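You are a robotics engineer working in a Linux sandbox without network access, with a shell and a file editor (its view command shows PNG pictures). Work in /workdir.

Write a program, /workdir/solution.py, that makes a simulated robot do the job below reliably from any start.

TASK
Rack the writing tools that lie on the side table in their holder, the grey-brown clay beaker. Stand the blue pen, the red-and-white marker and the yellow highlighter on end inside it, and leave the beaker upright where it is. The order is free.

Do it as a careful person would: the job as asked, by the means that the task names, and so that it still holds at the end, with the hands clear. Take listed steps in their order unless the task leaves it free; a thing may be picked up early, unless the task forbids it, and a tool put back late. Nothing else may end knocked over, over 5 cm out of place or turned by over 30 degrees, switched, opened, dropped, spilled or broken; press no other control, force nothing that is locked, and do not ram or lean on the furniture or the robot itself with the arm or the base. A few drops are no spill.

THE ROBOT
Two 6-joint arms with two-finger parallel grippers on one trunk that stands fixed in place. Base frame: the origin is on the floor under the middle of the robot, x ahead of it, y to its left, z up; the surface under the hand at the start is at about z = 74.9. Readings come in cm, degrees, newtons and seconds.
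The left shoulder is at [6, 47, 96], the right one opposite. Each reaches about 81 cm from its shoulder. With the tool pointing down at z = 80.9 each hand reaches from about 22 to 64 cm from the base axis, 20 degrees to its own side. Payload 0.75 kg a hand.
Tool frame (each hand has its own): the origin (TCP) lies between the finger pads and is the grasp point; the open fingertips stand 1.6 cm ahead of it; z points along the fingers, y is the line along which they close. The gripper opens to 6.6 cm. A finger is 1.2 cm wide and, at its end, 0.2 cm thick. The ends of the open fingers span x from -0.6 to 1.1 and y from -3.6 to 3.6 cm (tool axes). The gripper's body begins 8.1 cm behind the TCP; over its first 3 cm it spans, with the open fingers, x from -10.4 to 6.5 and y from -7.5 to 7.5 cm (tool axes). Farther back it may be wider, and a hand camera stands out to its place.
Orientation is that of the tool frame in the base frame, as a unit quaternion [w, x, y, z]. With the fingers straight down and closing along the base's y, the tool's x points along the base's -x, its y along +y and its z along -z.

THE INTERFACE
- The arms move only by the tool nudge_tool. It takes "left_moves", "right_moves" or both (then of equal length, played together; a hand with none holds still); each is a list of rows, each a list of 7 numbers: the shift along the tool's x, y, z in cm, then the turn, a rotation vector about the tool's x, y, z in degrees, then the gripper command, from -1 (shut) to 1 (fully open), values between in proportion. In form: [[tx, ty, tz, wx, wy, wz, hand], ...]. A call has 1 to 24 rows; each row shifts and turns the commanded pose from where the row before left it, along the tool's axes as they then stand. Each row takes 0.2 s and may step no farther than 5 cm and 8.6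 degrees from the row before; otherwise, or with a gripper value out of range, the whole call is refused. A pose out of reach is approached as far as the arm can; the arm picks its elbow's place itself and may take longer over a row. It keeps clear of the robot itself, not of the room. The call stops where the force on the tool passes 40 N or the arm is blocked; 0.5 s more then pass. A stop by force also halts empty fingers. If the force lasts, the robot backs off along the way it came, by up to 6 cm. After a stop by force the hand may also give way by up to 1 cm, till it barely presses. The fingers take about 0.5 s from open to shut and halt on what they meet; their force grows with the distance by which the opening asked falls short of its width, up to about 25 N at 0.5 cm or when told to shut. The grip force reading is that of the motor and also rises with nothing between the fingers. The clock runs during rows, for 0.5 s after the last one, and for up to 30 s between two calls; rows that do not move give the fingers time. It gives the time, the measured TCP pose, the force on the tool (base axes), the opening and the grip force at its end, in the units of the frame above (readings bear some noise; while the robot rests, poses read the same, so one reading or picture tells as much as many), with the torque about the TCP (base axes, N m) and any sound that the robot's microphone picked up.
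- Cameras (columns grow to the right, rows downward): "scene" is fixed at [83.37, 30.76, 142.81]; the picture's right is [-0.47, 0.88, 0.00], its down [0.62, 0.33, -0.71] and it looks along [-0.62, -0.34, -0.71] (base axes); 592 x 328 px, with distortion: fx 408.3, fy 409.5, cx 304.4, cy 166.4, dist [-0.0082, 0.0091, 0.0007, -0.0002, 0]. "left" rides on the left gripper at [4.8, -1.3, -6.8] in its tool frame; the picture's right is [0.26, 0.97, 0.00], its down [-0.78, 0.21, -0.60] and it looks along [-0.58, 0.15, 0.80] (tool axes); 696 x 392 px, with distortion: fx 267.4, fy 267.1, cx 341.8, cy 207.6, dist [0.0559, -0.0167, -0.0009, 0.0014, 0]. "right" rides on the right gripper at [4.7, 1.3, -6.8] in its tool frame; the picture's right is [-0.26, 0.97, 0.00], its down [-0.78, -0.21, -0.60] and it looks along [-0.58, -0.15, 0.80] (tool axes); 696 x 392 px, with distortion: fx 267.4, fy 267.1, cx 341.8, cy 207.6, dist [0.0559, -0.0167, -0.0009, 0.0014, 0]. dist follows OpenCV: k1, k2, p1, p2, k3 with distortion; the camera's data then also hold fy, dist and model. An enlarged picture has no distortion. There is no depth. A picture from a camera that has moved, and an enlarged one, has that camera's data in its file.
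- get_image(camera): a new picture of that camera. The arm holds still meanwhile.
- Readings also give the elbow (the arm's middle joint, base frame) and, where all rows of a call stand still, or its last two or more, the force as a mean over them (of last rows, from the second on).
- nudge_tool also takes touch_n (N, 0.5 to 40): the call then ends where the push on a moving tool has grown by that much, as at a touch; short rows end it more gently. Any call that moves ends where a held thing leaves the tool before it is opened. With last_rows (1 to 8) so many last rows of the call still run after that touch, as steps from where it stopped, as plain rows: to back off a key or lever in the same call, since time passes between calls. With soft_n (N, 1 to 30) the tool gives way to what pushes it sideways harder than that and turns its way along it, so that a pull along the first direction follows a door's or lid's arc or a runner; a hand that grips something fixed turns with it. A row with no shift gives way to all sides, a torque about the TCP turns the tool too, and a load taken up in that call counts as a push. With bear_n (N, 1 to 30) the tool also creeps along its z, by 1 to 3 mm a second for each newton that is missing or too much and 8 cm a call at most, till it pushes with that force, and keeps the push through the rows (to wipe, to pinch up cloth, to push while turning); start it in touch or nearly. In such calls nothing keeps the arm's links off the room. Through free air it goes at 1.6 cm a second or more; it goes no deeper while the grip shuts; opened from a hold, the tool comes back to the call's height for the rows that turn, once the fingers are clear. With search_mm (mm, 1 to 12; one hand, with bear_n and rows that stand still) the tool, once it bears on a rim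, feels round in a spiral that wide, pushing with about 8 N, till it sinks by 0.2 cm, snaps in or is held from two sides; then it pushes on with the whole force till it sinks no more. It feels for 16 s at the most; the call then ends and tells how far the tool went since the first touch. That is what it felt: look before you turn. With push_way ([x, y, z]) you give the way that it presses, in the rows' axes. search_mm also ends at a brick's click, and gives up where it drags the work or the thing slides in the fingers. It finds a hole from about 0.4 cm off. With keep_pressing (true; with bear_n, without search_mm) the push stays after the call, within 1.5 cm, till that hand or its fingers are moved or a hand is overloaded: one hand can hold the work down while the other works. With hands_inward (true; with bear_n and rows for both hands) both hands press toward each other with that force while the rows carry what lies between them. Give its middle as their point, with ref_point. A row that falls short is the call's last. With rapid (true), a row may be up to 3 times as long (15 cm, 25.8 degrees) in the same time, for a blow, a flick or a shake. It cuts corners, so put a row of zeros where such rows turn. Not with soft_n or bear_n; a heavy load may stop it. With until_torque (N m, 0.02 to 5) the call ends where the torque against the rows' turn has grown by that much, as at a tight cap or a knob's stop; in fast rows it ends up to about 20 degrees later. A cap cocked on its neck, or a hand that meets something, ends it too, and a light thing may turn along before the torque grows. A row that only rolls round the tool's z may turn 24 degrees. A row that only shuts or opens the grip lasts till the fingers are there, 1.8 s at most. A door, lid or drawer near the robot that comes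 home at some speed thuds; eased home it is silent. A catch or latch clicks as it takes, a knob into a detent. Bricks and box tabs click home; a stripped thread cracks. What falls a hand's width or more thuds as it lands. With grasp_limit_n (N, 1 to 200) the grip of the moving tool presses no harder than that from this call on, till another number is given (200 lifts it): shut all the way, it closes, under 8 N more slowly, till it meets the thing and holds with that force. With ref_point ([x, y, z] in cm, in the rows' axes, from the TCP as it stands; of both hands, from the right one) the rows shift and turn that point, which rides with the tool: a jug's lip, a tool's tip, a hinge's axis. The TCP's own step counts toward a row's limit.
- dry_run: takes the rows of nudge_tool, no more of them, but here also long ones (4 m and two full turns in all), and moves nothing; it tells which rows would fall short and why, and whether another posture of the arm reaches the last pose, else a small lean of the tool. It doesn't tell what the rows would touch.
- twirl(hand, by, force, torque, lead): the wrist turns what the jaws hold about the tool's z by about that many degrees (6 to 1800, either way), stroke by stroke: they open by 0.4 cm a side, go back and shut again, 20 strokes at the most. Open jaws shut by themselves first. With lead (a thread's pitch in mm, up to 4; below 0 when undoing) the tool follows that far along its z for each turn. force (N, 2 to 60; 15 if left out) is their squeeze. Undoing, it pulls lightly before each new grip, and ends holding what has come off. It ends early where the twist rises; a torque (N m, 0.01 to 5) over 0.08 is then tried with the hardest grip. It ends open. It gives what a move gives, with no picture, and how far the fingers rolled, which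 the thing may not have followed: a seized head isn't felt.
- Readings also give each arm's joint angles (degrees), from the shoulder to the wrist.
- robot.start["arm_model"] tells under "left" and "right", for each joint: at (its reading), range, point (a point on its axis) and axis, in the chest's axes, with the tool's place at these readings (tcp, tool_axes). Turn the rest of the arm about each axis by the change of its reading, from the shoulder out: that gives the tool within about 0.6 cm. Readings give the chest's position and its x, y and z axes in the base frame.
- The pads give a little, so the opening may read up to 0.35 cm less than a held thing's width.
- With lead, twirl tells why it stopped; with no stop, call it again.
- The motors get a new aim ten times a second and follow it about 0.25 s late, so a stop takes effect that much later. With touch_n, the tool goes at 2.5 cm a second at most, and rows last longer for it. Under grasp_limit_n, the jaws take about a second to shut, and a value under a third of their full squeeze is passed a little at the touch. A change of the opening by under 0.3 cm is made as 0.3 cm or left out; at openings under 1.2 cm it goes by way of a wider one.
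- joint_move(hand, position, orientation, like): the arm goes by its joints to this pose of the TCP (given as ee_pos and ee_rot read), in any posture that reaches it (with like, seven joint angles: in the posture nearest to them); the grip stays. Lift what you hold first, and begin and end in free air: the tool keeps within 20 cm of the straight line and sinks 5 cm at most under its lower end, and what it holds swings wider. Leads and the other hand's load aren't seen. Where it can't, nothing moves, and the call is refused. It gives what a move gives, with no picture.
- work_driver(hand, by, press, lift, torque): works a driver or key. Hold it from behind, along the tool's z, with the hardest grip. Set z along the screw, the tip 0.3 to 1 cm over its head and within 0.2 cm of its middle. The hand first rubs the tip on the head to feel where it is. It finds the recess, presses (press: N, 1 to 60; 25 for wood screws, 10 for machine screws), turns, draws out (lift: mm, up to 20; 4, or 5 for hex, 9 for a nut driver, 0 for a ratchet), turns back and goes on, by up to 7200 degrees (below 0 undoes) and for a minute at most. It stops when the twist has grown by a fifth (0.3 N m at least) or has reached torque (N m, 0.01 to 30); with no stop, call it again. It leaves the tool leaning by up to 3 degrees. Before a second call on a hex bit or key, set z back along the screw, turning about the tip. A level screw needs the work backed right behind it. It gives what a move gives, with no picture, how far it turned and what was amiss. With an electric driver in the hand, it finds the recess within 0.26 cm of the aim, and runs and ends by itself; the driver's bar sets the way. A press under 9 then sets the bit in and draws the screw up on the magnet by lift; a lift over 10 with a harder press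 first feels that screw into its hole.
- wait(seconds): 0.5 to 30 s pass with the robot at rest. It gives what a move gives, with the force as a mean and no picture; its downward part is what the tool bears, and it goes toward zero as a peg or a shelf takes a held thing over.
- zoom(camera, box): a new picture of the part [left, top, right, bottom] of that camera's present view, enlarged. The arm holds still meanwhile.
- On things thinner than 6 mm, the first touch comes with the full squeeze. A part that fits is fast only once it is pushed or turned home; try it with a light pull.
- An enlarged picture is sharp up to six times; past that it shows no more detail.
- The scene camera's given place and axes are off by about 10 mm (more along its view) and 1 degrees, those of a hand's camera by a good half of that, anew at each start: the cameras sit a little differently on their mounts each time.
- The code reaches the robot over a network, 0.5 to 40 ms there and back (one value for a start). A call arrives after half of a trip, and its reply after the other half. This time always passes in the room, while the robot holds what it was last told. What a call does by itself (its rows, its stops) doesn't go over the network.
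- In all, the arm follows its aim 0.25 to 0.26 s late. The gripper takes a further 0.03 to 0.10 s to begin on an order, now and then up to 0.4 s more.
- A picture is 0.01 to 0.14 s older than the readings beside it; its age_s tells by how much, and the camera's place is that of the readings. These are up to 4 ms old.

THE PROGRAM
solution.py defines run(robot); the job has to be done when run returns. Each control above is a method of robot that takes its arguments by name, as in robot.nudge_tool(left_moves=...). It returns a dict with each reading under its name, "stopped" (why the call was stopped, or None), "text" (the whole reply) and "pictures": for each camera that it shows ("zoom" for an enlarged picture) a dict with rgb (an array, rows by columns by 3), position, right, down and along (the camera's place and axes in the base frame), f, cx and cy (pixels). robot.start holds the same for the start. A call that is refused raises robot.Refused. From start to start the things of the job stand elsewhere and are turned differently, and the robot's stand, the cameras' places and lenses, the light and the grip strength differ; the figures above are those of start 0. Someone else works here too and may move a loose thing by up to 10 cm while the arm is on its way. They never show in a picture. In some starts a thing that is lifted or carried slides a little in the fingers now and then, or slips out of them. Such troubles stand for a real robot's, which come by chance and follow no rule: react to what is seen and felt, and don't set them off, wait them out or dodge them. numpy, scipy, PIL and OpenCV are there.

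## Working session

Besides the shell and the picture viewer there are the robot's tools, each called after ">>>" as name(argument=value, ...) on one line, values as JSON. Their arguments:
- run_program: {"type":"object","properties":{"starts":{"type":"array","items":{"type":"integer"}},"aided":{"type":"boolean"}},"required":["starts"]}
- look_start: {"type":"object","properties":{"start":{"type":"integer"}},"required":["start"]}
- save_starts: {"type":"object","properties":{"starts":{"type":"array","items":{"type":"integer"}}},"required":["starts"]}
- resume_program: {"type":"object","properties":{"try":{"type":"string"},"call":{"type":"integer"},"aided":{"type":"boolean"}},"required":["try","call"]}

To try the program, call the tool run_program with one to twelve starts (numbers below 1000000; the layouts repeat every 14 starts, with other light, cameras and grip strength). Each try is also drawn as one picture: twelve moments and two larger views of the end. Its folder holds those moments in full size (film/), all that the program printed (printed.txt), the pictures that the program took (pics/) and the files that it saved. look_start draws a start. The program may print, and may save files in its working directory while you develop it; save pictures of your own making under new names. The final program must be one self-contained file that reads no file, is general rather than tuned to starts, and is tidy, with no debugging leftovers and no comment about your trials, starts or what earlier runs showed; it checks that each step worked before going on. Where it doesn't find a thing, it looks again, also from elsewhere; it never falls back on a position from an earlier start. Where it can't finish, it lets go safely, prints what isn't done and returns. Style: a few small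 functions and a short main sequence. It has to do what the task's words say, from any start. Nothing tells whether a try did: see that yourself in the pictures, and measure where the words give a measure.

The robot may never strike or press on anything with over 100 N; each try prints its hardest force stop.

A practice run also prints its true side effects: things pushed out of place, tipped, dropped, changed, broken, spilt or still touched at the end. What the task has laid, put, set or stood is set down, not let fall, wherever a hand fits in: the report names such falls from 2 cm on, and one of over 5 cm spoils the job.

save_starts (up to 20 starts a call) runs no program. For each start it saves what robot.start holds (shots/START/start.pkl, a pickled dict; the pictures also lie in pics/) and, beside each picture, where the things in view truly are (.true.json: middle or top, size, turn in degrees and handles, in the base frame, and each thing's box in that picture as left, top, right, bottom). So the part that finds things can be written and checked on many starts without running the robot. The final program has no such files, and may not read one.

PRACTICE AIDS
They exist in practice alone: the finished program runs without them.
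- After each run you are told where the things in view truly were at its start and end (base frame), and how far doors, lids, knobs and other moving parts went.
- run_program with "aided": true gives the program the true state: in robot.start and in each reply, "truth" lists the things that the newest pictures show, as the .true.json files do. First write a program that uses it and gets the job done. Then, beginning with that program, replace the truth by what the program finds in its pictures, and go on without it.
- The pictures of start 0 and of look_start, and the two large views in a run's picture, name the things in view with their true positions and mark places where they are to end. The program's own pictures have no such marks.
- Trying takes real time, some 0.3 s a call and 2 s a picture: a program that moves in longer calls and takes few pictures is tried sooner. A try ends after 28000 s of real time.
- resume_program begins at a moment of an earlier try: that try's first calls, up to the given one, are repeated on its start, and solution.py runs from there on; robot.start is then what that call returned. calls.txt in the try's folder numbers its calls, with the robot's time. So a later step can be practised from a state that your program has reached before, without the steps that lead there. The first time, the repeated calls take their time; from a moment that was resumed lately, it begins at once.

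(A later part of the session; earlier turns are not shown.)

```bash
cd /workdir && grep -v -E "beaker[01] |locate|  move" runs/005_start0/out.txt | sed -n 45,190p | cut -c1-230; cat runs/005_start0/printed.txt | tail -30; ls runs/005_start0
```

```text
  133   travel left spread 0.00 steps 2 [8.8,8.8]
  134   beaker [53.5,8.7,74.9] [scene,left,right] [[-0.2,-1.3,1.0],[0.4,-0.1,0.9],[-0.4,-0.7,-0.5]]
  134   #63 racked marker [scene,left,right] support [-0.11,-0.11,-0.02] rel [[1.7,3.5,13.3],[-1.7,-0.5,0.9]] TRUE-err [17.1,9.0,6.2] REL-err [17.8,8.5,6.2] foot 74.90
  134 == pick pen right order -1 lean 27.00 roll 0 True
  134   travel right spread 0.00 steps 24 [8.8,8.6]
  147   #66 fingers None [right] score 0.41 off [0.0,0.0,0.0]
  147   #67 hover pen [right] score 0.83 shift [[0.9,-0.2,0.0],[0.9,0.2,0.0]] TRUE-err [0.4,0.4,0.0]
  149   #68 hover pen [right] score 0.78 shift [[-0.6,-0.2,0.0],[-0.6,0.0,0.0]] TRUE-err [-0.2,0.3,0.0]
  151   #69 hover pen [right] score 0.65 shift [[-0.1,0.0,0.0],[-0.1,0.0,0.0]] TRUE-err [-0.4,0.4,0.0]
  156   touch [0.3,0.0,-0.2] sink 0.00
  159  rack pen [[-3.2,1.9,14.5],[-0.4,0.2,0.7]] gate [-0.4,0.2,9.5] above [44.9,47.7,45.0,40.8,39.0,-63.8]
  159   travel right spread 11.32 steps 20 [3.4,3.0]
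  164   beaker [53.5,8.7,74.9] [scene,left] [[0.0,-1.0,0.9],[0.4,-0.1,0.9]]
  164   #74 air pen [scene,left] support [0.42,0.68] shift [[-0.7,0.0,-0.2],[-0.1,0.4,-0.2]] TRUE-err [-0.6,0.4,-0.3]
  167   beaker [53.5,8.7,74.9] [scene,left] [[-0.5,-0.7,1.1],[0.7,-0.4,1.1]]
  167   #79 air pen [scene,left] support [0.46,0.67] shift [[-0.2,0.2,-0.1],[0.0,-0.2,0.0]] TRUE-err [-0.6,0.5,-0.4]
  167   off gate [-0.2,0.3,0.8] 2.12
  169   beaker [53.5,8.7,74.9] [scene,left] [[-1.0,-0.1,1.2],[0.2,0.2,0.8]]
  169   #84 air pen [scene,left] support [0.49,0.65] shift [[0.0,0.0,0.0],[0.1,0.0,0.1]] TRUE-err [-0.5,0.4,-0.5]
  176   bottom [[0.0,-0.1,0.3],[0.1,0.1,0.3]]
  176   #85 release pen [] rel [[-3.2,1.8,14.8],[-0.3,0.3,1.0]] TRUE-err [-0.6,0.3,-0.5] REL-err [0.1,-0.2,-0.5] foot 76.30
  181   travel right spread 0.00 steps 18 [5.0,8.8]
  185   travel left spread 0.00 steps 2 [8.8,8.8]
  186   beaker [53.5,8.7,74.9] [scene,left,right] [[-0.3,-0.8,0.7],[0.1,-0.1,0.4],[-0.7,-0.6,-0.2]]
  186   #94 racked marker [scene,left,right] support [-0.12,-0.11,-0.02] rel [[1.7,3.5,13.4],[-1.8,-0.4,0.9]] TRUE-err [17.1,9.1,6.2] REL-err [17.8,8.5,6.2] foot 74.90
  186   #96 racked pen [scene,left,right] support [-0.00,0.19,0.31] rel [[1.9,-1.1,0.9],[-4.4,1.6,13.4]] TRUE-err [-0.9,0.6,0.2] REL-err [-0.2,0.1,0.2] foot 75.30
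  186 == pick highlighter left order 1 lean 27.00 roll 0 True
  186   travel left spread 0.00 steps 14 [8.8,8.6]
  200   #97 fingers None [left] score 0.43 off [-0.1,-0.2,0.0]
  200   #98 hover highlighter [left] score 0.96 shift [[0.1,-0.6,0.0],[0.0,0.2,0.0]] TRUE-err [-0.6,0.5,0.0]
  202   #99 hover highlighter [left] score 0.68 shift [[0.3,0.3,0.0],[0.3,0.4,0.0]] TRUE-err [-0.3,0.8,0.0]
  204   #100 hover highlighter [left] score 0.63 shift [[12.6,3.6,0.0],[-10.9,-3.1,0.0]] TRUE-err [0.6,1.1,0.0]
  204 !! Trying again: the highlighter is not where it was.
  205   travel left spread 0.00 steps 14 [7.3,8.8]
  210   travel right spread 0.00 steps 2 [8.8,8.8]
  211   beaker [53.5,8.7,74.9] [scene,left,right] [[-0.7,-0.8,0.5],[0.2,0.3,0.8],[-1.2,-0.4,-0.1]]
  211   #109 racked marker [scene,left,right] support [-0.11,-0.11,-0.02] rel [[1.7,3.5,13.3],[-1.7,-0.5,0.9]] TRUE-err [17.1,9.0,6.2] REL-err [17.8,8.5,6.2] foot 74.90
  211   #111 racked pen [scene,left,right] support [0.00,0.19,0.32] rel [[1.8,-1.1,0.9],[-4.2,1.6,13.5]] TRUE-err [-0.8,0.6,0.3] REL-err [-0.1,0.1,0.3] foot 75.30
  211 == pick highlighter left order 1 lean 27.00 roll 0 True
  211   travel left spread 0.00 steps 14 [8.8,8.6]
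  224   #112 fingers None [left] score 0.44 off [-0.3,-0.3,-0.1]
  224   #113 hover highlighter [left] score 0.96 shift [[0.6,-0.5,0.0],[0.4,0.1,0.0]] TRUE-err [-0.4,0.5,0.0]
  226   #114 hover highlighter [left] score 0.68 shift [[12.9,3.7,0.0],[-10.7,-2.6,0.0]] TRUE-err [0.7,1.0,0.0]
  226 !! Trying again: the highlighter is not where it was.
  228   travel left spread 0.00 steps 14 [8.8,8.8]
  233   travel right spread 0.00 steps 2 [8.8,8.8]
  234   beaker [53.5,8.7,74.9] [scene,left,right] [[0.3,-0.7,1.0],[0.4,0.3,0.6],[-0.9,-0.7,-0.3]]
  234   #123 racked marker [scene,left,right] support [-0.11,-0.11,-0.01] rel [[1.7,3.5,13.3],[-1.7,-0.5,0.9]] TRUE-err [17.1,9.0,6.2] REL-err [17.8,8.5,6.2] foot 74.90
  234   #125 racked pen [scene,left,right] support [-0.00,0.19,0.32] rel [[1.8,-1.0,0.9],[-4.2,1.6,13.5]] TRUE-err [-0.8,0.6,0.3] REL-err [-0.1,0.1,0.3] foot 75.30
  234 == pick marker right order -1 lean 27.00 roll 0 True
  234   travel right spread 0.00 steps 30 [8.8,8.3]
  249   #126 fingers None [right] score 0.40 off [0.0,0.0,0.0]
  249   #127 hover marker [right] score 0.78 shift [[1.4,-0.3,0.0],[1.2,-0.4,0.0]] TRUE-err [0.7,0.4,0.0]
  251   #128 hover marker [right] score 0.60 shift [[-0.3,0.0,0.0],[-0.4,-0.1,0.0]] TRUE-err [0.3,0.3,0.0]
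  252   #129 hover marker [right] score 0.57 shift [[-0.1,-0.1,0.0],[0.0,0.0,0.0]] TRUE-err [0.3,0.2,0.0]
  258   touch [0.2,0.2,-0.4] sink 0.00
  262  rack marker [[2.4,0.9,14.1],[0.8,1.3,0.7]] gate [0.8,1.3,9.5] above [44.0,46.8,40.1,29.1,37.1,-25.7]
  262   travel right spread 11.82 steps 31 [7.1,4.1]
  270   beaker [53.5,8.7,74.9] [scene,left] [[0.0,-0.8,1.2],[0.5,0.3,0.7]]
  270   #134 air marker [scene,left] support [0.27,0.58] shift [[-0.5,0.7,-0.3],[-0.3,0.4,-0.3]] TRUE-err [-0.6,0.7,0.0]
  272   beaker [53.5,8.7,74.9] [scene,left] [[0.7,-0.1,1.7],[0.5,0.2,0.6]]
  272   #139 air marker [scene,left] support [0.49,0.54] shift [[0.1,-0.2,-0.3],[-0.1,-0.1,-0.2]] TRUE-err [-0.6,0.6,-0.2]
  272   off gate [0.1,-0.2,5.0] 1.13
  276   beaker [53.5,8.7,74.9] [scene,left] [[0.3,-0.5,1.4],[0.3,0.2,0.6]]
  276   #144 air marker [scene,left] support [0.63,0.79] shift [[-0.2,0.2,0.2],[-0.1,0.0,0.1]] TRUE-err [-0.7,0.6,-0.1]
  284   bottom [[-0.1,0.0,0.2],[0.0,0.1,0.2]]
  284   #145 release marker [] rel [[2.3,0.9,14.3],[0.7,1.4,0.9]] TRUE-err [-0.7,0.5,-0.2] REL-err [0.0,0.0,-0.2] foot 75.90
  288   travel right spread 0.00 steps 16 [4.6,8.8]
  292   travel left spread 0.00 steps 2 [8.8,8.8]
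  293   beaker [53.5,8.7,74.9] [scene,left,right] [[0.9,-2.6,2.2],[0.4,-0.3,1.6],[-0.6,-0.8,-0.6]]
  293   #154 racked marker [scene,left,right] support [0.44,0.50,0.59] rel [[0.8,1.6,0.9],[2.9,-1.2,14.0]] TRUE-err [-0.8,0.7,0.1] REL-err [-0.1,0.2,0.1] foot 75.40
  293   #155 racked pen [scene,left,right] support [-0.02,0.16,0.28] rel [[1.9,-1.1,0.9],[-4.3,1.6,13.4]] TRUE-err [-0.9,0.7,0.2] REL-err [-0.2,0.2,0.2] foot 75.30
  293 == pick highlighter left order 1 lean 27.00 roll 0 True
  293   travel left spread 0.00 steps 14 [8.8,8.6]
  305   #156 fingers None [left] score 0.43 off [-0.1,-0.2,0.0]
  305   #157 hover highlighter [left] score 0.96 shift [[12.2,2.7,0.0],[-11.6,-2.5,0.0]] TRUE-err [0.3,0.7,0.0]
  305 !! Trying again: the highlighter is not where it was.
  307   travel left spread 0.00 steps 16 [8.8,8.8]
  311   travel right spread 0.00 steps 2 [8.8,8.8]
  312   beaker [53.5,8.7,74.9] [scene,left,right] [[2.0,-3.7,1.6],[0.2,0.4,0.8],[-0.6,-1.3,-0.8]]
  312   #166 racked marker [scene,left,right] support [0.39,0.47,0.57] rel [[0.9,1.5,0.9],[2.8,-1.1,14.0]] TRUE-err [-0.8,0.7,0.1] REL-err [-0.1,0.2,0.1] foot 75.40
  312   #167 racked pen [scene,left,right] support [-0.01,0.15,0.26] rel [[1.8,-1.2,0.9],[-4.4,1.8,13.3]] TRUE-err [-1.0,0.7,0.2] REL-err [-0.3,0.2,0.2] foot 75.30
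  312 == pick highlighter left order 1 lean 27.00 roll 0 True
  312   travel left spread 0.00 steps 14 [8.8,8.6]
  325   #168 fingers None [left] score 0.43 off [-0.1,-0.1,0.0]
  325   #169 hover highlighter [left] score 0.96 shift [[11.7,2.7,0.0],[-12.1,-2.6,0.0]] TRUE-err [0.1,0.7,0.0]
  325 !! Trying again: the highlighter is not where it was.
  326   travel left spread 0.00 steps 16 [8.8,8.8]
  331   travel right spread 0.00 steps 2 [8.8,8.8]
  332   beaker [53.5,8.7,74.9] [scene,left,right] [[1.0,-2.5,2.1],[0.1,0.3,0.9],[-1.2,-1.0,-0.7]]
  332   #178 racked marker [scene,left,right] support [0.45,0.48,0.59] rel [[0.8,1.6,0.9],[2.9,-1.2,14.0]] TRUE-err [-0.8,0.7,0.1] REL-err [-0.1,0.2,0.1] foot 75.40
  332   #179 racked pen [scene,left,right] support [-0.03,0.17,0.27] rel [[1.9,-1.1,0.9],[-4.4,1.6,13.3]] TRUE-err [-1.0,0.7,0.2] REL-err [-0.2,0.2,0.2] foot 75.30
  332 == pick highlighter left order 1 lean 27.00 roll 0 True
  332   travel left spread 0.00 steps 14 [8.8,8.6]
  345   #180 fingers None [left] score 0.43 off [-0.2,-0.3,-0.1]
  345   #181 hover highlighter [left] score 0.96 shift [[12.2,2.6,0.0],[-11.6,-2.7,0.0]] TRUE-err [0.3,0.6,0.0]
  345 !! Trying again: the highlighter is not where it was.
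  347   travel left spread 0.00 steps 16 [8.8,8.8]
  351   travel right spread 0.00 steps 2 [8.8,8.8]
  352   beaker [53.5,8.7,74.9] [scene,left,right] [[1.6,-0.4,1.7],[0.3,-0.3,1.4],[-0.9,-0.6,-0.3]]
  352   #190 racked marker [scene,left,right] support [0.47,0.49,0.58] rel [[0.7,1.3,0.9],[2.9,-1.2,14.0]] TRUE-err [-0.8,0.6,0.1] REL-err [-0.1,0.1,0.1] foot 75.40
  352   #191 racked pen [scene,left,right] support [-0.02,0.16,0.28] rel [[1.9,-1.0,0.9],[-4.3,1.4,13.5]] TRUE-err [-0.9,0.7,0.3] REL-err [-0.2,0.1,0.3] foot 75.30
  352 == pick highlighter left order 1 lean 27.00 roll 0 True
  352   travel left spread 0.00 steps 14 [8.8,8.6]
  366   #192 fingers None [left] score 0.43 off [-0.1,-0.2,0.0]
  366   #193 hover highlighter [left] score 0.96 shift [[-0.4,-0.6,0.0],[-0.6,0.3,0.0]] TRUE-err [-0.6,0.5,0.0]
  368   #194 hover highlighter [left] score 0.71 shift [[12.8,3.4,0.0],[-10.8,-2.6,0.0]] TRUE-err [0.4,0.9,0.0]
  368 !! Trying again: the highlighter is not where it was.
  369   travel left spread 0.00 steps 14 [8.8,8.8]
  374   travel right spread 0.00 steps 2 [8.8,8.8]
  375   beaker [53.5,8.7,74.9] [scene,left,right] [[1.0,0.0,1.7],[0.6,-0.3,1.4],[-1.2,-0.8,-0.3]]
  375   #203 racked marker [scene,left,right] support [0.48,0.56,0.58] rel [[0.7,1.1,0.9],[2.9,-1.2,14.0]] TRUE-err [-0.8,0.5,0.2] REL-err [-0.1,0.0,0.2] foot 75.40
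  375   #204 racked pen [scene,left,right] support [-0.02,0.17,0.26] rel [[1.8,-0.9,0.9],[-4.3,1.4,13.5]] TRUE-err [-0.9,0.6,0.3] REL-err [-0.2,0.1,0.3] foot 75.30
  375 == pick highlighter left order 1 lean 27.00 roll 0 True
  375   travel left spread 0.00 steps 14 [8.8,8.6]
  389   #205 fingers None [left] score 0.43 off [-0.2,-0.3,-0.1]
  389   #206 hover highlighter [left] score 0.96 shift [[-0.1,-0.7,0.0],[-0.3,0.2,0.0]] TRUE-err [-0.5,0.4,0.0]
  391   #207 hover highlighter [left] score 0.68 shift [[12.9,3.8,0.0],[-10.7,-2.6,0.0]] TRUE-err [0.6,1.0,0.0]
  391 !! Trying again: the highlighter is not where it was.
  392   travel left spread 0.00 steps 14 [8.8,8.8]
  398   travel right spread 0.00 steps 2 [8.8,8.8]
  399   beaker [53.5,8.7,74.9] [scene,left,right] [[1.2,-2.9,2.4],[0.3,-0.2,1.3],[-0.9,-0.8,-0.5]]
  399   #216 racked marker [scene,left,right] support [0.34,0.46,0.60] rel [[0.7,1.4,0.9],[2.9,-1.0,14.0]] TRUE-err [-0.8,0.7,0.1] REL-err [-0.1,0.2,0.1] foot 75.40
  399   #217 racked pen [scene,left,right] support [-0.03,0.16,0.27] rel [[1.9,-1.1,0.9],[-4.3,1.7,13.4]] TRUE-err [-0.9,0.7,0.2] REL-err [-0.2,0.2,0.2] foot 75.30
  399 == pick highlighter left order 1 lean 27.00 roll 0 True
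  399   travel left spread 0.00 steps 14 [8.8,8.6]
  412   #218 fingers None [left] score 0.43 off [-0.1,-0.2,0.0]
  412   #219 hover highlighter [left] score 0.96 shift [[12.1,2.7,0.0],[-11.7,-2.5,0.0]] TRUE-err [0.2,0.6,0.0]
  412 !! Trying again: the highlighter is not where it was.
  414   travel left spread 0.00 steps 16 [8.8,8.8]
  418   travel right spread 0.00 steps 2 [8.8,8.8]
  419   beaker [53.5,8.7,74.9] [scene,left,right] [[0.8,-2.6,2.3],[0.3,0.4,0.6],[-0.7,-0.7,-0.6]]
  419   #228 racked marker [scene,left,right] support [0.47,0.49,0.60] rel [[0.8,1.5,0.9],[2.9,-1.2,14.0]] TRUE-err [-0.8,0.7,0.1] REL-err [-0.1,0.1,0.1] foot 75.40
  419   #229 racked pen [scene,left,right] support [-0.03,0.16,0.26] rel [[1.9,-1.1,0.9],[-4.4,1.6,13.4]] TRUE-err [-0.9,0.7,0.2] REL-err [-0.2,0.2,0.2] foot 75.30
  419 == pick highlighter left order 1 lean 27.00 roll 0 True
  419   travel left spread 0.00 steps 14 [8.8,8.6]
  433   #230 fingers None [left] score 0.43 off [-0.2,-0.4,0.0]
  433   #231 hover highlighter [left] score 0.96 shift [[12.3,2.5,0.0],[-11.5,-2.7,0.0]] TRUE-err [0.3,0.5,0.0]
  433 !! Trying again: the highlighter is not where it was.
  434   travel left spread 0.00 steps 16 [8.8,8.8]
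  439   travel right spread 0.00 steps 2 [8.8,8.8]
  440   beaker [53.5,8.7,74.9] [scene,left,right] [[0.7,-2.7,2.3],[0.2,0.4,0.8],[-0.6,-0.8,-0.4]]
  440   #240 racked marker [scene,left,right] support [0.48,0.51,0.61] rel [[0.8,1.5,0.9],[2.9,-1.1,14.0]] TRUE-err [-0.8,0.7,0.1] REL-err [-0.1,0.2,0.1] foot 75.40
  440   #241 racked pen [scene,left,right] support [-0.02,0.14,0.27] rel [[1.9,-1.1,0.9],[-4.4,1.6,13.3]] TRUE-err [-1.0,0.7,0.2] REL-err [-0.3,0.2,0.2] foot 75.30
  440 == pick highlighter left order 1 lean 27.00 roll 0 True
  440   travel left spread 0.00 steps 14 [8.8,8.6]
Trying again: the highlighter is not where it was.
Trying again: the highlighter is not where it was.
Trying again: the marker slipped out.
Trying again: the marker slipped out.
Trying again: the highlighter is not where it was.
Trying again: the highlighter is not where it was.
Trying again: the highlighter is not where it was.
Trying again: the highlighter is not where it was.
Trying again: the highlighter is not where it was.
Trying again: the highlighter is not where it was.
Trying again: the highlighter is not where it was.
Trying again: the highlighter is not where it was.
Trying again: the highlighter is not where it was.
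Trying again: the highlighter is not where it was.
Not done: highlighter
calls.txt
film
film.png
log.pkl
out.txt
pics
printed.txt
solution.py
```

```bash
cd /workdir && grep -v -E "beaker[01] |locate" runs/005_start5/out.txt | cut -c1-200 | grep -v "  move.* w 6.[56]" | sed -n 1,230p
```

```text
    0   travel left spread 0.00 steps 20 [8.8,8.8]
    5   travel right spread 0.00 steps 20 [8.8,8.8]
    9   beaker [57.0,-4.7,74.9] [scene,left,right] [[-3.0,-0.8,-0.2],[2.3,3.2,-0.1],[0.7,-2.4,0.4]]
    9 == pick highlighter left order 1 lean 27.00 roll 0 True
    9   travel left spread 0.00 steps 30 [8.8,8.8]
   19    move left [46.9,12.7,90.4] err [0.1,0.0,0.8] F 6.20 w 0.00 q [45,25,90,-20,42,-137]
   20    move left [46.9,12.7,90.3] err [0.1,0.0,0.7] F 5.70 w 0.00 q [45,25,90,-20,42,-137]
   21    move left [46.9,12.6,90.3] err [0.1,-0.1,0.7] F 6.10 w 3.79 q [45,25,91,-20,42,-138]
   21   #10 fingers None [left] score 0.44 off [0.2,-0.3,0.2]
   21   #11 hover highlighter [left] score 0.88 shift [[13.0,-0.2,0.0],[-11.0,3.5,0.0]] TRUE-err [0.1,2.4,0.0]
   21 !! Trying again: the highlighter is not where it was.
   23    move left [46.8,12.8,97.8] err [0.0,0.1,-1.8] F -9.10 w 3.79 q [45,21,80,-16,58,-144]
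   23   travel left spread 0.00 steps 30 [8.8,8.8]
   30   travel right spread 0.00 steps 4 [8.8,8.8]
   31   beaker [57.0,-4.7,74.9] [scene,left,right] [[-3.6,-2.1,0.6],[1.6,2.4,0.3],[-0.1,-2.4,0.2]]
   31 == pick highlighter left order 1 lean 27.00 roll 0 True
   31   travel left spread 0.00 steps 30 [8.8,8.8]
   41    move left [47.3,12.4,90.7] err [0.2,-0.1,1.1] F 6.80 w 0.00 q [45,25,89,-19,43,-137]
   42    move left [47.3,12.4,90.6] err [0.2,-0.1,1.1] F 7.00 w 0.00 q [45,25,89,-19,43,-137]
   43    move left [47.3,12.4,90.6] err [0.2,-0.1,1.0] F 6.50 w 3.79 q [45,25,89,-20,43,-137]
   43   #22 fingers None [left] score 0.44 off [0.3,-0.3,0.2]
   43   #23 hover highlighter [left] score 0.88 shift [[-1.0,0.5,0.0],[-0.6,3.0,0.0]] TRUE-err [-1.4,2.4,0.0]
   44    move left [46.3,13.2,82.6] err [0.3,-0.2,1.1] F 5.80 w 3.79 q [47,33,93,-31,37,-113]
   45    move left [46.2,13.3,81.6] err [0.3,-0.2,1.1] F 6.30 w 3.79 q [47,34,94,-32,36,-112]
   45   #24 hover highlighter [left] score 0.59 shift [[14.8,1.0,0.0],[-9.6,1.8,0.0]] TRUE-err [1.2,3.8,0.0]
   45 !! Trying again: the highlighter is not where it was.
   47    move left [45.7,13.8,88.7] err [-0.2,0.2,-1.8] F -8.90 w 3.79 q [47,26,90,-25,48,-122]
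   47   travel left spread 0.00 steps 26 [8.8,8.8]
   53   travel right spread 0.00 steps 2 [8.8,8.8]
   54   beaker [57.0,-4.7,74.9] [scene,left,right] [[-3.1,-0.8,-0.1],[1.2,2.2,0.3],[-0.6,-2.1,0.4]]
   54 == pick marker left order 1 lean 27.00 roll 0 True
   54   travel left spread 0.00 steps 42 [8.8,8.8]
   70    move left [30.4,-6.6,90.6] err [0.3,0.0,1.0] F 6.30 w 0.00 q [61,35,72,18,51,138]
   71    move left [30.4,-6.7,90.6] err [0.3,0.0,1.0] F 5.90 w 0.00 q [61,35,72,18,51,138]
   72    move left [30.3,-6.7,90.4] err [0.2,-0.1,0.9] F 7.10 w 4.00 q [61,35,72,18,50,138]
   72   #35 fingers None [left] score 0.44 off [0.3,-0.3,0.2]
   72   #36 hover marker [left] score 0.69 shift [[-0.3,1.3,0.0],[2.0,1.3,0.0]] TRUE-err [-0.5,2.0,0.0]
   73    move left [30.6,-5.5,82.4] err [0.5,-0.2,0.9] F 5.10 w 4.00 q [62,39,82,17,34,145]
   74    move left [30.3,-5.4,81.4] err [0.4,-0.2,0.9] F 5.30 w 4.00 q [62,40,83,17,33,145]
   74   #37 hover marker [left] score 0.22 shift [[3.0,-8.7,0.0],[3.0,-8.7,0.0]] TRUE-err [2.5,-6.7,0.0]
   74 !! Trying again: the marker is not where it was.
   76    move left [29.8,-4.8,88.4] err [0.0,0.5,-2.1] F -9.40 w 4.00 q [62,33,79,13,45,151]
   76   travel left spread 0.00 steps 44 [6.9,8.8]
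   86   travel right spread 0.00 steps 2 [8.8,8.8]
   86   beaker [57.0,-4.7,74.9] [scene,left,right] [[-2.1,-2.4,-0.3],[1.5,2.4,0.3],[-0.7,-2.3,0.3]]
   86 == pick marker left order 1 lean 27.00 roll 0 True
   86   travel left spread 0.00 steps 42 [8.8,8.8]
  102    move left [30.6,-6.6,90.7] err [0.2,0.1,1.1] F 6.20 w 0.00 q [61,35,71,19,51,137]
  103    move left [30.5,-6.6,90.7] err [0.2,0.0,1.1] F 6.50 w 0.00 q [61,35,71,19,51,137]
  104    move left [30.5,-6.6,90.7] err [0.2,0.0,1.1] F 5.10 w 4.00 q [61,35,71,18,51,137]
  104   #48 fingers None [left] score 0.45 off [0.3,-0.2,0.2]
  104   #49 hover marker [left] score 0.70 shift [[-0.5,1.3,0.0],[2.0,1.3,0.0]] TRUE-err [-0.5,2.0,0.0]
  106    move left [30.4,-5.2,82.6] err [0.3,0.2,1.1] F 4.80 w 4.00 q [62,38,83,18,34,145]
  106    move left [30.3,-5.1,81.1] err [0.3,0.4,0.6] F 5.50 w 4.00 q [62,40,83,18,33,145]
  106   #50 hover marker [left] score 0.22 shift [[1.9,0.1,0.0],[2.0,0.1,0.0]] TRUE-err [1.5,2.1,0.0]
  107    move left [31.6,-5.3,79.9] err [-0.4,0.2,0.6] F 4.30 w 4.00 q [61,42,81,18,33,144]
  108    move left [32.0,-5.2,78.8] err [-0.4,0.2,0.5] F 6.30 w 4.00 q [60,44,80,19,32,142]
  108   #51 hover marker [left] score 0.24 shift [[0.3,-0.4,0.0],[0.5,-0.4,0.0]] TRUE-err [1.9,1.7,0.0]
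  109    move left [32.0,-5.3,78.1] err [-0.3,0.1,0.5] F 5.80 w 4.00 q [60,45,80,19,32,142]
  110    move left [32.0,-5.3,77.5] err [-0.3,0.1,0.4] F 6.50 w 4.00 q [60,46,80,20,31,142]
  110    move left [32.1,-5.4,77.1] err [-0.2,0.1,0.5] F 5.60 w 4.00 q [60,46,79,20,31,142]
  111    move left [32.2,-5.5,76.7] err [-0.2,0.0,0.6] F 9.60 w 4.00 q [60,47,79,20,31,141]
  112    move left [32.3,-5.6,76.7] err [-0.1,-0.1,1.1] F 15.10 w 4.03 q [60,47,79,21,30,141]
  112   touch [-0.2,0.1,0.1] sink 0.00
  112    move left [32.3,-5.6,76.7] err [-0.1,0.0,0.3] F 7.20 w 4.03 q [60,47,79,20,30,142]
  113    move left [32.3,-5.6,76.7] err [-0.1,0.0,0.3] F 4.00 w 2.23 q [60,47,79,20,30,142]
  114    move left [32.3,-5.6,76.7] err [-0.1,0.0,0.3] F 3.80 w 1.55 q [60,47,79,20,30,142]
  116 !! TEXT stopped in row 3 (left hand): the held thing left the tool; the commanded pose is now the measured one
  116 !! Trying again: the marker slipped out.
  118    move left [31.9,-4.7,90.1] err [-0.2,0.4,-2.1] F -8.60 w 0.00 q [60,35,72,13,53,152]
  118   travel left spread 0.00 steps 46 [8.7,8.8]
  128   travel right spread 0.00 steps 2 [8.8,8.8]
  129   beaker [57.0,-4.7,74.9] [scene,left,right] [[-2.7,-1.0,-0.1],[1.4,2.1,0.3],[-0.6,-2.2,0.4]]
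  129   #60 racked marker [scene,left,right] support [-0.13,-0.06,-0.04] rel [[-0.8,3.2,13.4],[0.9,-1.6,0.9]] TRUE-err [25.3,5.9,6.2] REL-err [25.9,5.1,6.2] foot 74.50
  129 == pick pen right order -1 lean 27.00 roll 0 True
  129   travel right spread 0.00 steps 20 [8.8,8.8]
  138    move right [45.2,-13.4,90.5] err [-0.1,0.1,0.9] F 5.00 w 0.00 q [48,25,90,-26,50,-116]
  139    move right [45.3,-13.3,90.5] err [0.0,0.1,0.9] F 6.70 w 0.00 q [48,25,90,-27,49,-116]
  140    move right [45.3,-13.3,90.5] err [0.0,0.1,0.9] F 6.10 w 3.21 q [48,25,90,-27,49,-116]
  140   #63 fingers None [right] score 0.47 off [0.6,-0.3,0.2]
  140   #64 hover pen [right] score 0.94 shift [[1.0,0.0,0.0],[1.0,0.2,0.0]] TRUE-err [0.4,0.7,0.0]
  141    move right [46.1,-13.2,82.3] err [-0.3,0.3,0.8] F 5.10 w 3.21 q [48,34,93,-32,39,-110]
  142    move right [46.4,-13.3,81.3] err [-0.1,0.3,0.8] F 5.60 w 3.21 q [47,35,93,-33,38,-110]
  142   #65 hover pen [right] score 0.71 shift [[-0.5,-0.2,0.0],[-0.5,-0.3,0.0]] TRUE-err [-0.1,0.5,0.0]
  143    move right [46.0,-13.6,80.2] err [0.1,0.2,0.9] F 5.30 w 3.21 q [47,36,94,-35,37,-106]
  144    move right [45.8,-13.5,79.2] err [0.0,0.2,0.9] F 5.20 w 3.21 q [48,37,94,-36,36,-105]
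  144   #66 hover pen [right] score 0.54 shift [[-0.4,-0.2,0.0],[-0.4,0.3,0.0]] TRUE-err [-0.5,0.5,0.0]
  144    move right [45.7,-13.4,78.8] err [-0.1,0.3,0.8] F 5.00 w 3.21 q [48,37,95,-36,34,-106]
  145    move right [45.6,-13.4,78.2] err [-0.2,0.4,0.8] F 5.00 w 3.21 q [48,38,95,-37,33,-105]
  146    move right [45.7,-13.5,77.8] err [-0.1,0.4,0.9] F 5.00 w 3.21 q [47,38,95,-37,33,-105]
  147    move right [45.6,-13.5,77.1] err [-0.1,0.4,0.8] F 5.90 w 3.21 q [47,39,95,-38,32,-104]
  147    move right [45.6,-13.6,76.6] err [0.0,0.3,0.9] F 5.80 w 3.21 q [47,39,95,-39,32,-103]
  148    move right [45.6,-13.5,76.6] err [0.1,0.3,1.4] F 13.40 w 3.12 q [48,40,95,-40,31,-102]
  148   touch [0.2,0.2,0.0] sink 0.00
  149    move right [45.6,-13.6,76.6] err [0.1,0.3,0.3] F -0.40 w 3.21 q [47,39,95,-39,31,-103]
  150    move right [45.6,-13.5,76.6] err [0.0,0.3,0.3] F -2.00 w 1.41 q [48,39,95,-39,31,-103]
  151    move right [45.6,-13.6,76.6] err [0.0,0.3,0.3] F -0.80 w 0.85 q [48,39,95,-39,31,-103]
  152    move right [44.9,-14.1,82.4] err [-0.6,-0.3,-1.9] F -8.50 w 0.85 q [48,32,95,-31,40,-113]
  152  rack pen [[0.0,-3.7,14.5],[0.0,-0.5,0.7]] gate [0.0,-0.5,9.5] above [52.7,43.6,52.6,-59.0,66.5,97.2]
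  152   travel right spread 15.43 steps 53 [3.7,3.0]
  165    move right [55.4,-7.0,100.1] err [-0.5,0.4,0.0] F -4.00 w 0.85 q [53,44,52,-59,67,97]
  165   beaker [57.0,-4.7,74.9] [scene,left] [[-2.2,-1.8,0.0],[1.5,2.6,0.1]]
  165   #71 air pen [scene,left] support [0.36,0.65] shift [[-0.3,-0.5,0.1],[0.3,0.7,0.3]] TRUE-err [-0.2,1.2,0.2]
  166    move right [55.6,-7.7,95.4] err [-0.5,0.4,-1.5] F -1.10 w 0.85 q [52,44,62,-63,60,110]
  167    move right [55.9,-7.7,95.4] err [-0.4,0.2,-0.4] F 1.90 w 0.85 q [52,44,62,-64,60,111]
  167   beaker [57.0,-4.7,74.9] [scene,left] [[-0.5,-2.4,0.3],[1.2,2.3,0.2]]
  167   #76 air pen [scene,left] support [0.51,0.61] shift [[-0.1,0.3,0.5],[-0.3,0.8,0.6]] TRUE-err [-0.5,1.7,0.7]
  167   off gate [-0.1,0.4,0.6] 2.51
  169    move right [56.0,-8.3,93.3] err [-0.4,0.3,-0.3] F 1.90 w 0.85 q [52,44,66,-65,56,116]
  169   beaker [57.0,-4.7,74.9] [scene,left] [[-3.6,-1.0,0.5],[0.9,2.0,0.4]]
  169   #81 air pen [scene,left] support [0.55,0.63] shift [[0.1,-0.3,-0.4],[0.5,-0.5,-0.5]] TRUE-err [-0.2,1.4,0.4]
  170    move right [56.1,-8.3,92.5] err [-0.1,0.1,0.8] F 4.10 w 0.85 q [52,45,67,-69,56,120]
  171    move right [55.9,-8.2,91.3] err [0.0,0.1,0.6] F 5.70 w 0.84 q [52,46,67,-70,56,122]
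  172    move right [55.7,-8.1,90.3] err [-0.1,0.1,0.6] F 4.70 w 0.84 q [52,47,68,-71,56,124]
  172    move right [55.7,-8.2,89.4] err [-0.2,0.0,0.7] F 4.90 w 0.84 q [52,47,68,-72,56,126]
  173    move right [55.6,-8.2,88.0] err [-0.2,-0.1,0.3] F 3.70 w 0.84 q [52,49,69,-72,55,126]
  174    move right [55.4,-8.0,87.0] err [-0.4,0.0,0.3] F 4.60 w 0.84 q [53,50,68,-73,55,128]
  175    move right [55.5,-7.8,86.5] err [-0.4,0.1,0.8] F 7.50 w 0.84 q [53,51,68,-74,55,128]
  175   bottom [[-0.1,0.2,0.2],[0.0,0.2,0.2]]
  175   #82 release pen [] rel [[-0.1,-3.5,14.7],[0.0,-0.3,0.9]] TRUE-err [-0.3,1.4,0.3] REL-err [0.4,0.4,0.4] foot 75.40
  175    move right [55.5,-7.8,86.5] err [-0.4,0.2,0.2] F 4.10 w 0.84 q [53,51,68,-74,55,128]
  177    move right [55.4,-7.8,86.3] err [-0.5,0.2,0.1] F 3.00 w 2.24 q [53,51,68,-73,55,128]
  178    move right [52.2,-7.2,87.9] err [-0.2,0.1,-1.8] F -7.00 w 2.24 q [56,47,73,-72,58,128]
  179    move right [52.0,-7.5,93.3] err [-0.4,-0.2,-2.3] F -8.70 w 2.24 q [56,41,72,-68,60,120]
  179   travel right spread 0.00 steps 40 [4.2,8.8]
  188   travel left spread 0.00 steps 2 [8.8,8.8]
  189   beaker [57.0,-4.7,74.9] [scene,left,right] [[-1.5,-1.1,-0.1],[1.2,2.3,0.5],[-1.0,-2.9,-0.1]]
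  189   #91 racked marker [scene,left,right] support [-0.12,-0.08,-0.03] rel [[0.3,2.9,13.7],[1.3,-1.2,0.9]] TRUE-err [26.0,5.9,6.3] REL-err [26.7,5.1,6.3] foot 74.50
  189   #93 racked pen [scene,left,right] support [-0.06,0.41,0.43] rel [[-0.2,0.0,0.9],[-1.4,-3.2,14.7]] TRUE-err [-0.7,1.1,0.5] REL-err [0.0,0.3,0.5] foot 75.30
  189 == pick highlighter left order 1 lean 27.00 roll 0 True
  189   travel left spread 0.00 steps 30 [8.8,8.8]
  200    move left [47.0,12.7,90.6] err [0.0,0.0,1.0] F 6.90 w 0.00 q [44,24,90,-19,42,-138]
  200    move left [47.0,12.7,90.6] err [0.1,0.0,1.0] F 6.20 w 0.00 q [44,24,90,-19,42,-138]
  202    move left [47.0,12.7,90.6] err [0.0,0.0,1.0] F 6.60 w 3.79 q [45,24,90,-20,42,-138]
  202   #94 fingers None [left] score 0.44 off [0.3,-0.3,0.2]
  202   #95 hover highlighter [left] score 0.88 shift [[-0.8,0.4,0.0],[-0.4,3.0,0.0]] TRUE-err [-1.4,2.4,0.0]
  203    move left [46.2,13.2,82.7] err [0.0,-0.3,1.2] F 6.50 w 3.79 q [47,32,94,-31,37,-113]
  204    move left [46.2,13.2,81.7] err [0.0,-0.4,1.2] F 6.50 w 3.79 q [47,34,94,-32,36,-112]
  204   #96 hover highlighter [left] score 0.59 shift [[1.7,1.2,0.0],[1.7,1.4,0.0]] TRUE-err [0.4,3.7,0.0]
  205    move left [47.6,14.4,80.4] err [-0.3,-0.5,1.1] F 5.60 w 3.79 q [45,35,94,-33,34,-112]
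  205    move left [47.7,14.7,79.1] err [-0.4,-0.3,0.8] F 5.80 w 3.79 q [44,37,94,-34,33,-112]
  205   #97 hover highlighter [left] score 0.59 shift [[0.6,-0.2,0.0],[0.6,-0.1,0.0]] TRUE-err [1.0,3.6,0.0]
  206    move left [47.7,14.7,78.6] err [-0.4,-0.1,0.7] F 5.70 w 3.79 q [44,38,94,-34,33,-111]
  207    move left [47.8,14.6,77.9] err [-0.4,-0.1,0.6] F 5.10 w 3.79 q [44,39,93,-34,32,-111]
  208    move left [47.9,14.6,77.5] err [-0.3,-0.2,0.7] F 6.70 w 3.79 q [44,40,92,-35,32,-110]
  208    move left [48.0,14.6,76.8] err [-0.3,-0.1,0.6] F 5.80 w 3.79 q [44,40,92,-35,32,-110]
  209    move left [48.0,14.6,76.3] err [-0.4,-0.1,0.6] F 6.80 w 3.79 q [44,41,92,-36,31,-109]
  210    move left [48.3,14.3,76.2] err [-0.3,-0.3,1.1] F 14.70 w 3.77 q [44,42,92,-36,31,-109]
  210   touch [-0.3,-0.2,-0.4] sink 0.00
  210    move left [48.3,14.2,76.2] err [-0.3,-0.3,0.3] F 4.60 w 3.77 q [44,42,91,-36,31,-109]
  211    move left [48.3,14.2,76.2] err [-0.3,-0.3,0.3] F 2.40 w 2.07 q [44,42,91,-36,31,-109]
  212    move left [48.3,14.2,76.2] err [-0.3,-0.3,0.3] F 1.90 w 1.47 q [44,42,91,-36,31,-109]
  213    move left [47.9,15.0,82.2] err [-0.7,0.4,-1.7] F -10.40 w 1.47 q [44,34,91,-29,39,-118]
  213  rack highlighter [[-1.9,2.4,12.2],[1.6,0.4,0.7]] gate [0.8,0.9,9.5] above [57.3,40.6,65.0,-93.9,43.9,109.7]
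  213   travel left spread 0.00 steps 58 [7.6,4.4]
  227    move left [53.8,-1.6,104.3] err [0.0,0.3,0.4] F 0.60 w 1.47 q [57,40,66,-93,44,109]
  227   beaker [55.7,-7.4,74.9] [scene,right] [[-1.9,0.3,0.5],[1.9,-0.3,0.0]]
  227 !! Trying again: the beaker is not where it was.
  228    move left [53.8,-1.8,104.6] err [-0.1,0.2,-0.2] F -2.80 w 1.47 q [57,40,64,-92,44,107]
  228   travel right spread 0.00 steps 2 [8.8,8.8]
  229  rack highlighter [[1.2,2.3,12.8],[0.9,0.9,0.7]] gate [0.9,0.9,9.5] above [53.1,46.9,40.6,-43.5,40.3,57.5]
  229   travel left spread 0.00 steps 14 [7.3,4.4]
  232    move left [55.7,-4.8,105.1] err [-0.4,0.1,0.4] F -3.50 w 1.47 q [53,46,42,-44,41,58]
  232   beaker [55.7,-7.4,74.9] [scene,right] [[-2.1,1.1,0.9],[1.7,-0.4,-0.2]]
  232   #106 air highlighter [scene,right] support [0.45,0.80] shift [[-5.3,-5.5,-0.3],[-1.0,-3.9,0.3]] TRUE-err [-2.3,-2.6,-0.7]
  234    move left [60.8,-0.1,100.5] err [-0.3,-0.2,0.6] F -6.40 w 1.47 q [42,51,34,-6,45,35]
  235    move left [60.7,0.0,98.8] err [-0.2,-0.3,0.2] F 6.60 w 1.47 q [42,50,37,-5,43,35]
  235   beaker [55.7,-7.4,74.9] [scene,right] [[-1.5,-0.6,-0.4],[1.5,-0.3,-0.3]]
  235   #111 air highlighter [scene,right] support [0.02,0.88] shift [[0.5,0.5,-1.7],[0.7,0.9,-1.7]] TRUE-err [-2.3,-2.2,0.2]
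  235 !! Trying again: the highlighter is not seen in the hand.
  237    move left [60.8,0.1,103.5] err [-0.1,-0.2,0.5] F -7.80 w 1.47 q [42,54,22,-4,54,33]
  237   travel right spread 0.00 steps 2 [8.8,8.8]
  238  rack highlighter [[-1.9,2.4,12.2],[1.6,0.4,0.7]] gate [0.8,0.9,9.5] above [56.3,40.7,57.3,-63.9,54.8,112.3]
  238   travel left spread 3.01 steps 21 [4.8,4.4]
  240 !! TEXT stops so far: 1, the hardest at 40 N
  240 !! TEXT stopped in row 7 (left hand): the force on the tool passed its limit at 40 N (the readings are from after the stop); the commanded pose is now the measured one
  240 !! Trying again: stopped in row 7 (left hand): the force on the tool passed its limit at 40 N (the readings are from after the stop); the commanded pose is now the measured one.
  241 !! TEXT stops so far: 1, the hardest at 40 N
  241    move left [60.0,2.2,101.1] err [0.1,-0.2,-2.2] F -10.10 w 1.47 q [44,53,26,-16,60,50]
  241   travel right spread 0.00 steps 2 [8.8,8.8]
  242 !! TEXT stops so far: 1, the hardest at 40 N
  242  rack highlighter [[-1.9,2.4,12.2],[1.6,0.4,0.7]] gate [0.8,0.9,9.5] above [56.3,40.7,57.3,-63.9,54.8,112.3]
  242   travel left spread 0.00 steps 16 [6.0,4.4]
  243 !! TEXT stops so far: 2, the hardest at 40 N
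  243 !! TEXT stopped in row 4 (left hand): the force on the tool passed its limit at 40 N (the readings are from after the stop); the commanded pose is now the measured one
  243 !! Trying again: stopped in row 4 (left hand): the force on the tool passed its limit at 40 N (the readings are from after the stop); the commanded pose is now the measured one.
  244 !! TEXT stops so far: 2, the hardest at 40 N
  244    move left [59.0,3.1,101.4] err [0.3,-0.1,-2.0] F 2.00 w 1.47 q [45,50,30,-22,61,58]
  244   travel right spread 0.00 steps 2 [8.8,8.8]
  245 !! TEXT stops so far: 2, the hardest at 40 N
  245  lay down [[42.0,-1.5,75.7],[40.9,-13.7,75.7]] -24
  245   travel left spread 4.51 steps 21 [6.4,8.8]
  247 !! TEXT stops so far: 3, the hardest at 40 N
  247 !! TEXT stopped in row 2 (left hand): the force on the tool passed its limit at 40 N (the readings are from after the stop); the commanded pose is now the measured one
  247 !! Trying again: stopped in row 2 (left hand): the force on the tool passed its limit at 40 N (the readings are from after the stop); the commanded pose is now the measured one.
  247   travel left spread 0.00 steps 22 [5.2,8.8]
  252 !! TEXT heard: thud
  252 !! TEXT stops so far: 3, the hardest at 40 N
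  252   travel right spread 0.00 steps 2 [8.8,8.8]
  253 !! TEXT stops so far: 3, the hardest at 40 N
  253   beaker [55.7,-7.4,74.9] [scene,left,right] [[-0.2,1.7,-0.3],[2.2,5.1,0.3],[1.4,-0.4,-0.2]]
  253   #119 racked highlighter [scene,left,right] support [-0.05,-0.04,-0.02] rel [[-1.7,-0.7,0.9],[-1.1,3.0,12.5]] TRUE-err [-6.9,-12.7,5.9] REL-err [-4.9,-10.8,5.9] foot 74.60
  253   #121 racked marker [scene,left,right] support [-0.10,-0.09,-0.02] rel [[0.0,2.9,13.8],[-1.7,-0.5,0.9]] TRUE-err [23.1,3.6,6.4] REL-err [25.1,5.5,6.4] foot 74.50
  253   #123 racked pen [scene,left,right] support [-0.11,0.42,0.44] rel [[-0.2,0.1,0.9],[-1.4,-3.3,14.6]] TRUE-err [-1.9,-1.6,0.5] REL-err [0.0,0.3,0.5] foot 75.30
  253 !! Trying again: the highlighter cannot be reached.
  253   travel left spread 0.00 steps 2 [8.8,8.8]
  257 !! TEXT stops so far: 3, the hardest at 40 N
  257   travel right spread 0.00 steps 2 [8.8,8.8]
  258 !! TEXT stops so far: 3, the hardest at 40 N
  258   beaker [55.7,-7.4,74.9] [scene,left,right] [[-1.2,1.9,-0.5],[2.4,5.0,0.2],[0.8,-0.2,-0.1]]
  258   #131 racked highlighter [scene,left,right] support [-0.06,-0.05,-0.01] rel [[-1.5,-0.3,0.9],[-1.1,3.0,12.6]] TRUE-err [-6.8,-12.5,6.0] REL-err [-4.8,-10.7,6.0] foot 74.60
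  258   #133 racked marker [scene,left,right] support [-0.10,-0.09,-0.02] rel [[0.1,3.0,13.8],[-1.7,-0.6,0.9]] TRUE-err [23.1,3.6,6.3] REL-err [25.1,5.5,6.3] foot 74.50
  258   #135 racked pen [scene,left,right] support [-0.09,0.38,0.42] rel [[-0.4,0.3,0.9],[-1.2,-3.6,14.5]] TRUE-err [-2.0,-1.6,0.4] REL-err [0.0,0.3,0.4] foot 75.30
  258 == pick marker left order 1 lean 27.00 roll 0 True
  258   travel left spread 0.00 steps 42 [8.8,8.8]
  270 !! TEXT stops so far: 3, the hardest at 40 N
  270 !! Trying again: the highlighter slipped out.
  270   travel left spread 0.00 steps 42 [6.3,8.8]
  274 !! TEXT left hand out of reach, approached as far as the arm can: row 16 (row 16: the arm is stretched; short by 0.7 cm and 2.0 degrees)
  274 !! TEXT stops so far: 3, the hardest at 40 N
  274 !! TEXT left hand out of reach, approached as far as the arm can: row 2 (row 2: the arm is stretched; short by 1.0 cm and 4.0 degrees)
  274 !! TEXT stops so far: 3, the hardest at 40 N
  274 !! Trying again: the left arm did not arrive.
  274   travel right spread 0.00 steps 2 [8.8,8.8]
  276 !! TEXT stops so far: 3, the hardest at 40 N
  276   travel left spread 0.00 steps 2 [8.8,8.8]
  276 !! TEXT stops so far: 3, the hardest at 40 N
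  276 !! Trying again: the left arm did not arrive.
  276   travel right spread 0.00 steps 2 [8.8,8.8]
  277 !! TEXT stops so far: 3, the hardest at 40 N
```

```bash
cd /workdir && FULL=1 python3 show.py 3 620 005_start5:11,23,24,36,37,51,95,96,97 005_start0:11,12,13 && cp pics/a.png pics/b.png && python3 show.py 4 440 005_start5:104,105,106,111 
```

```text
(no output)
```

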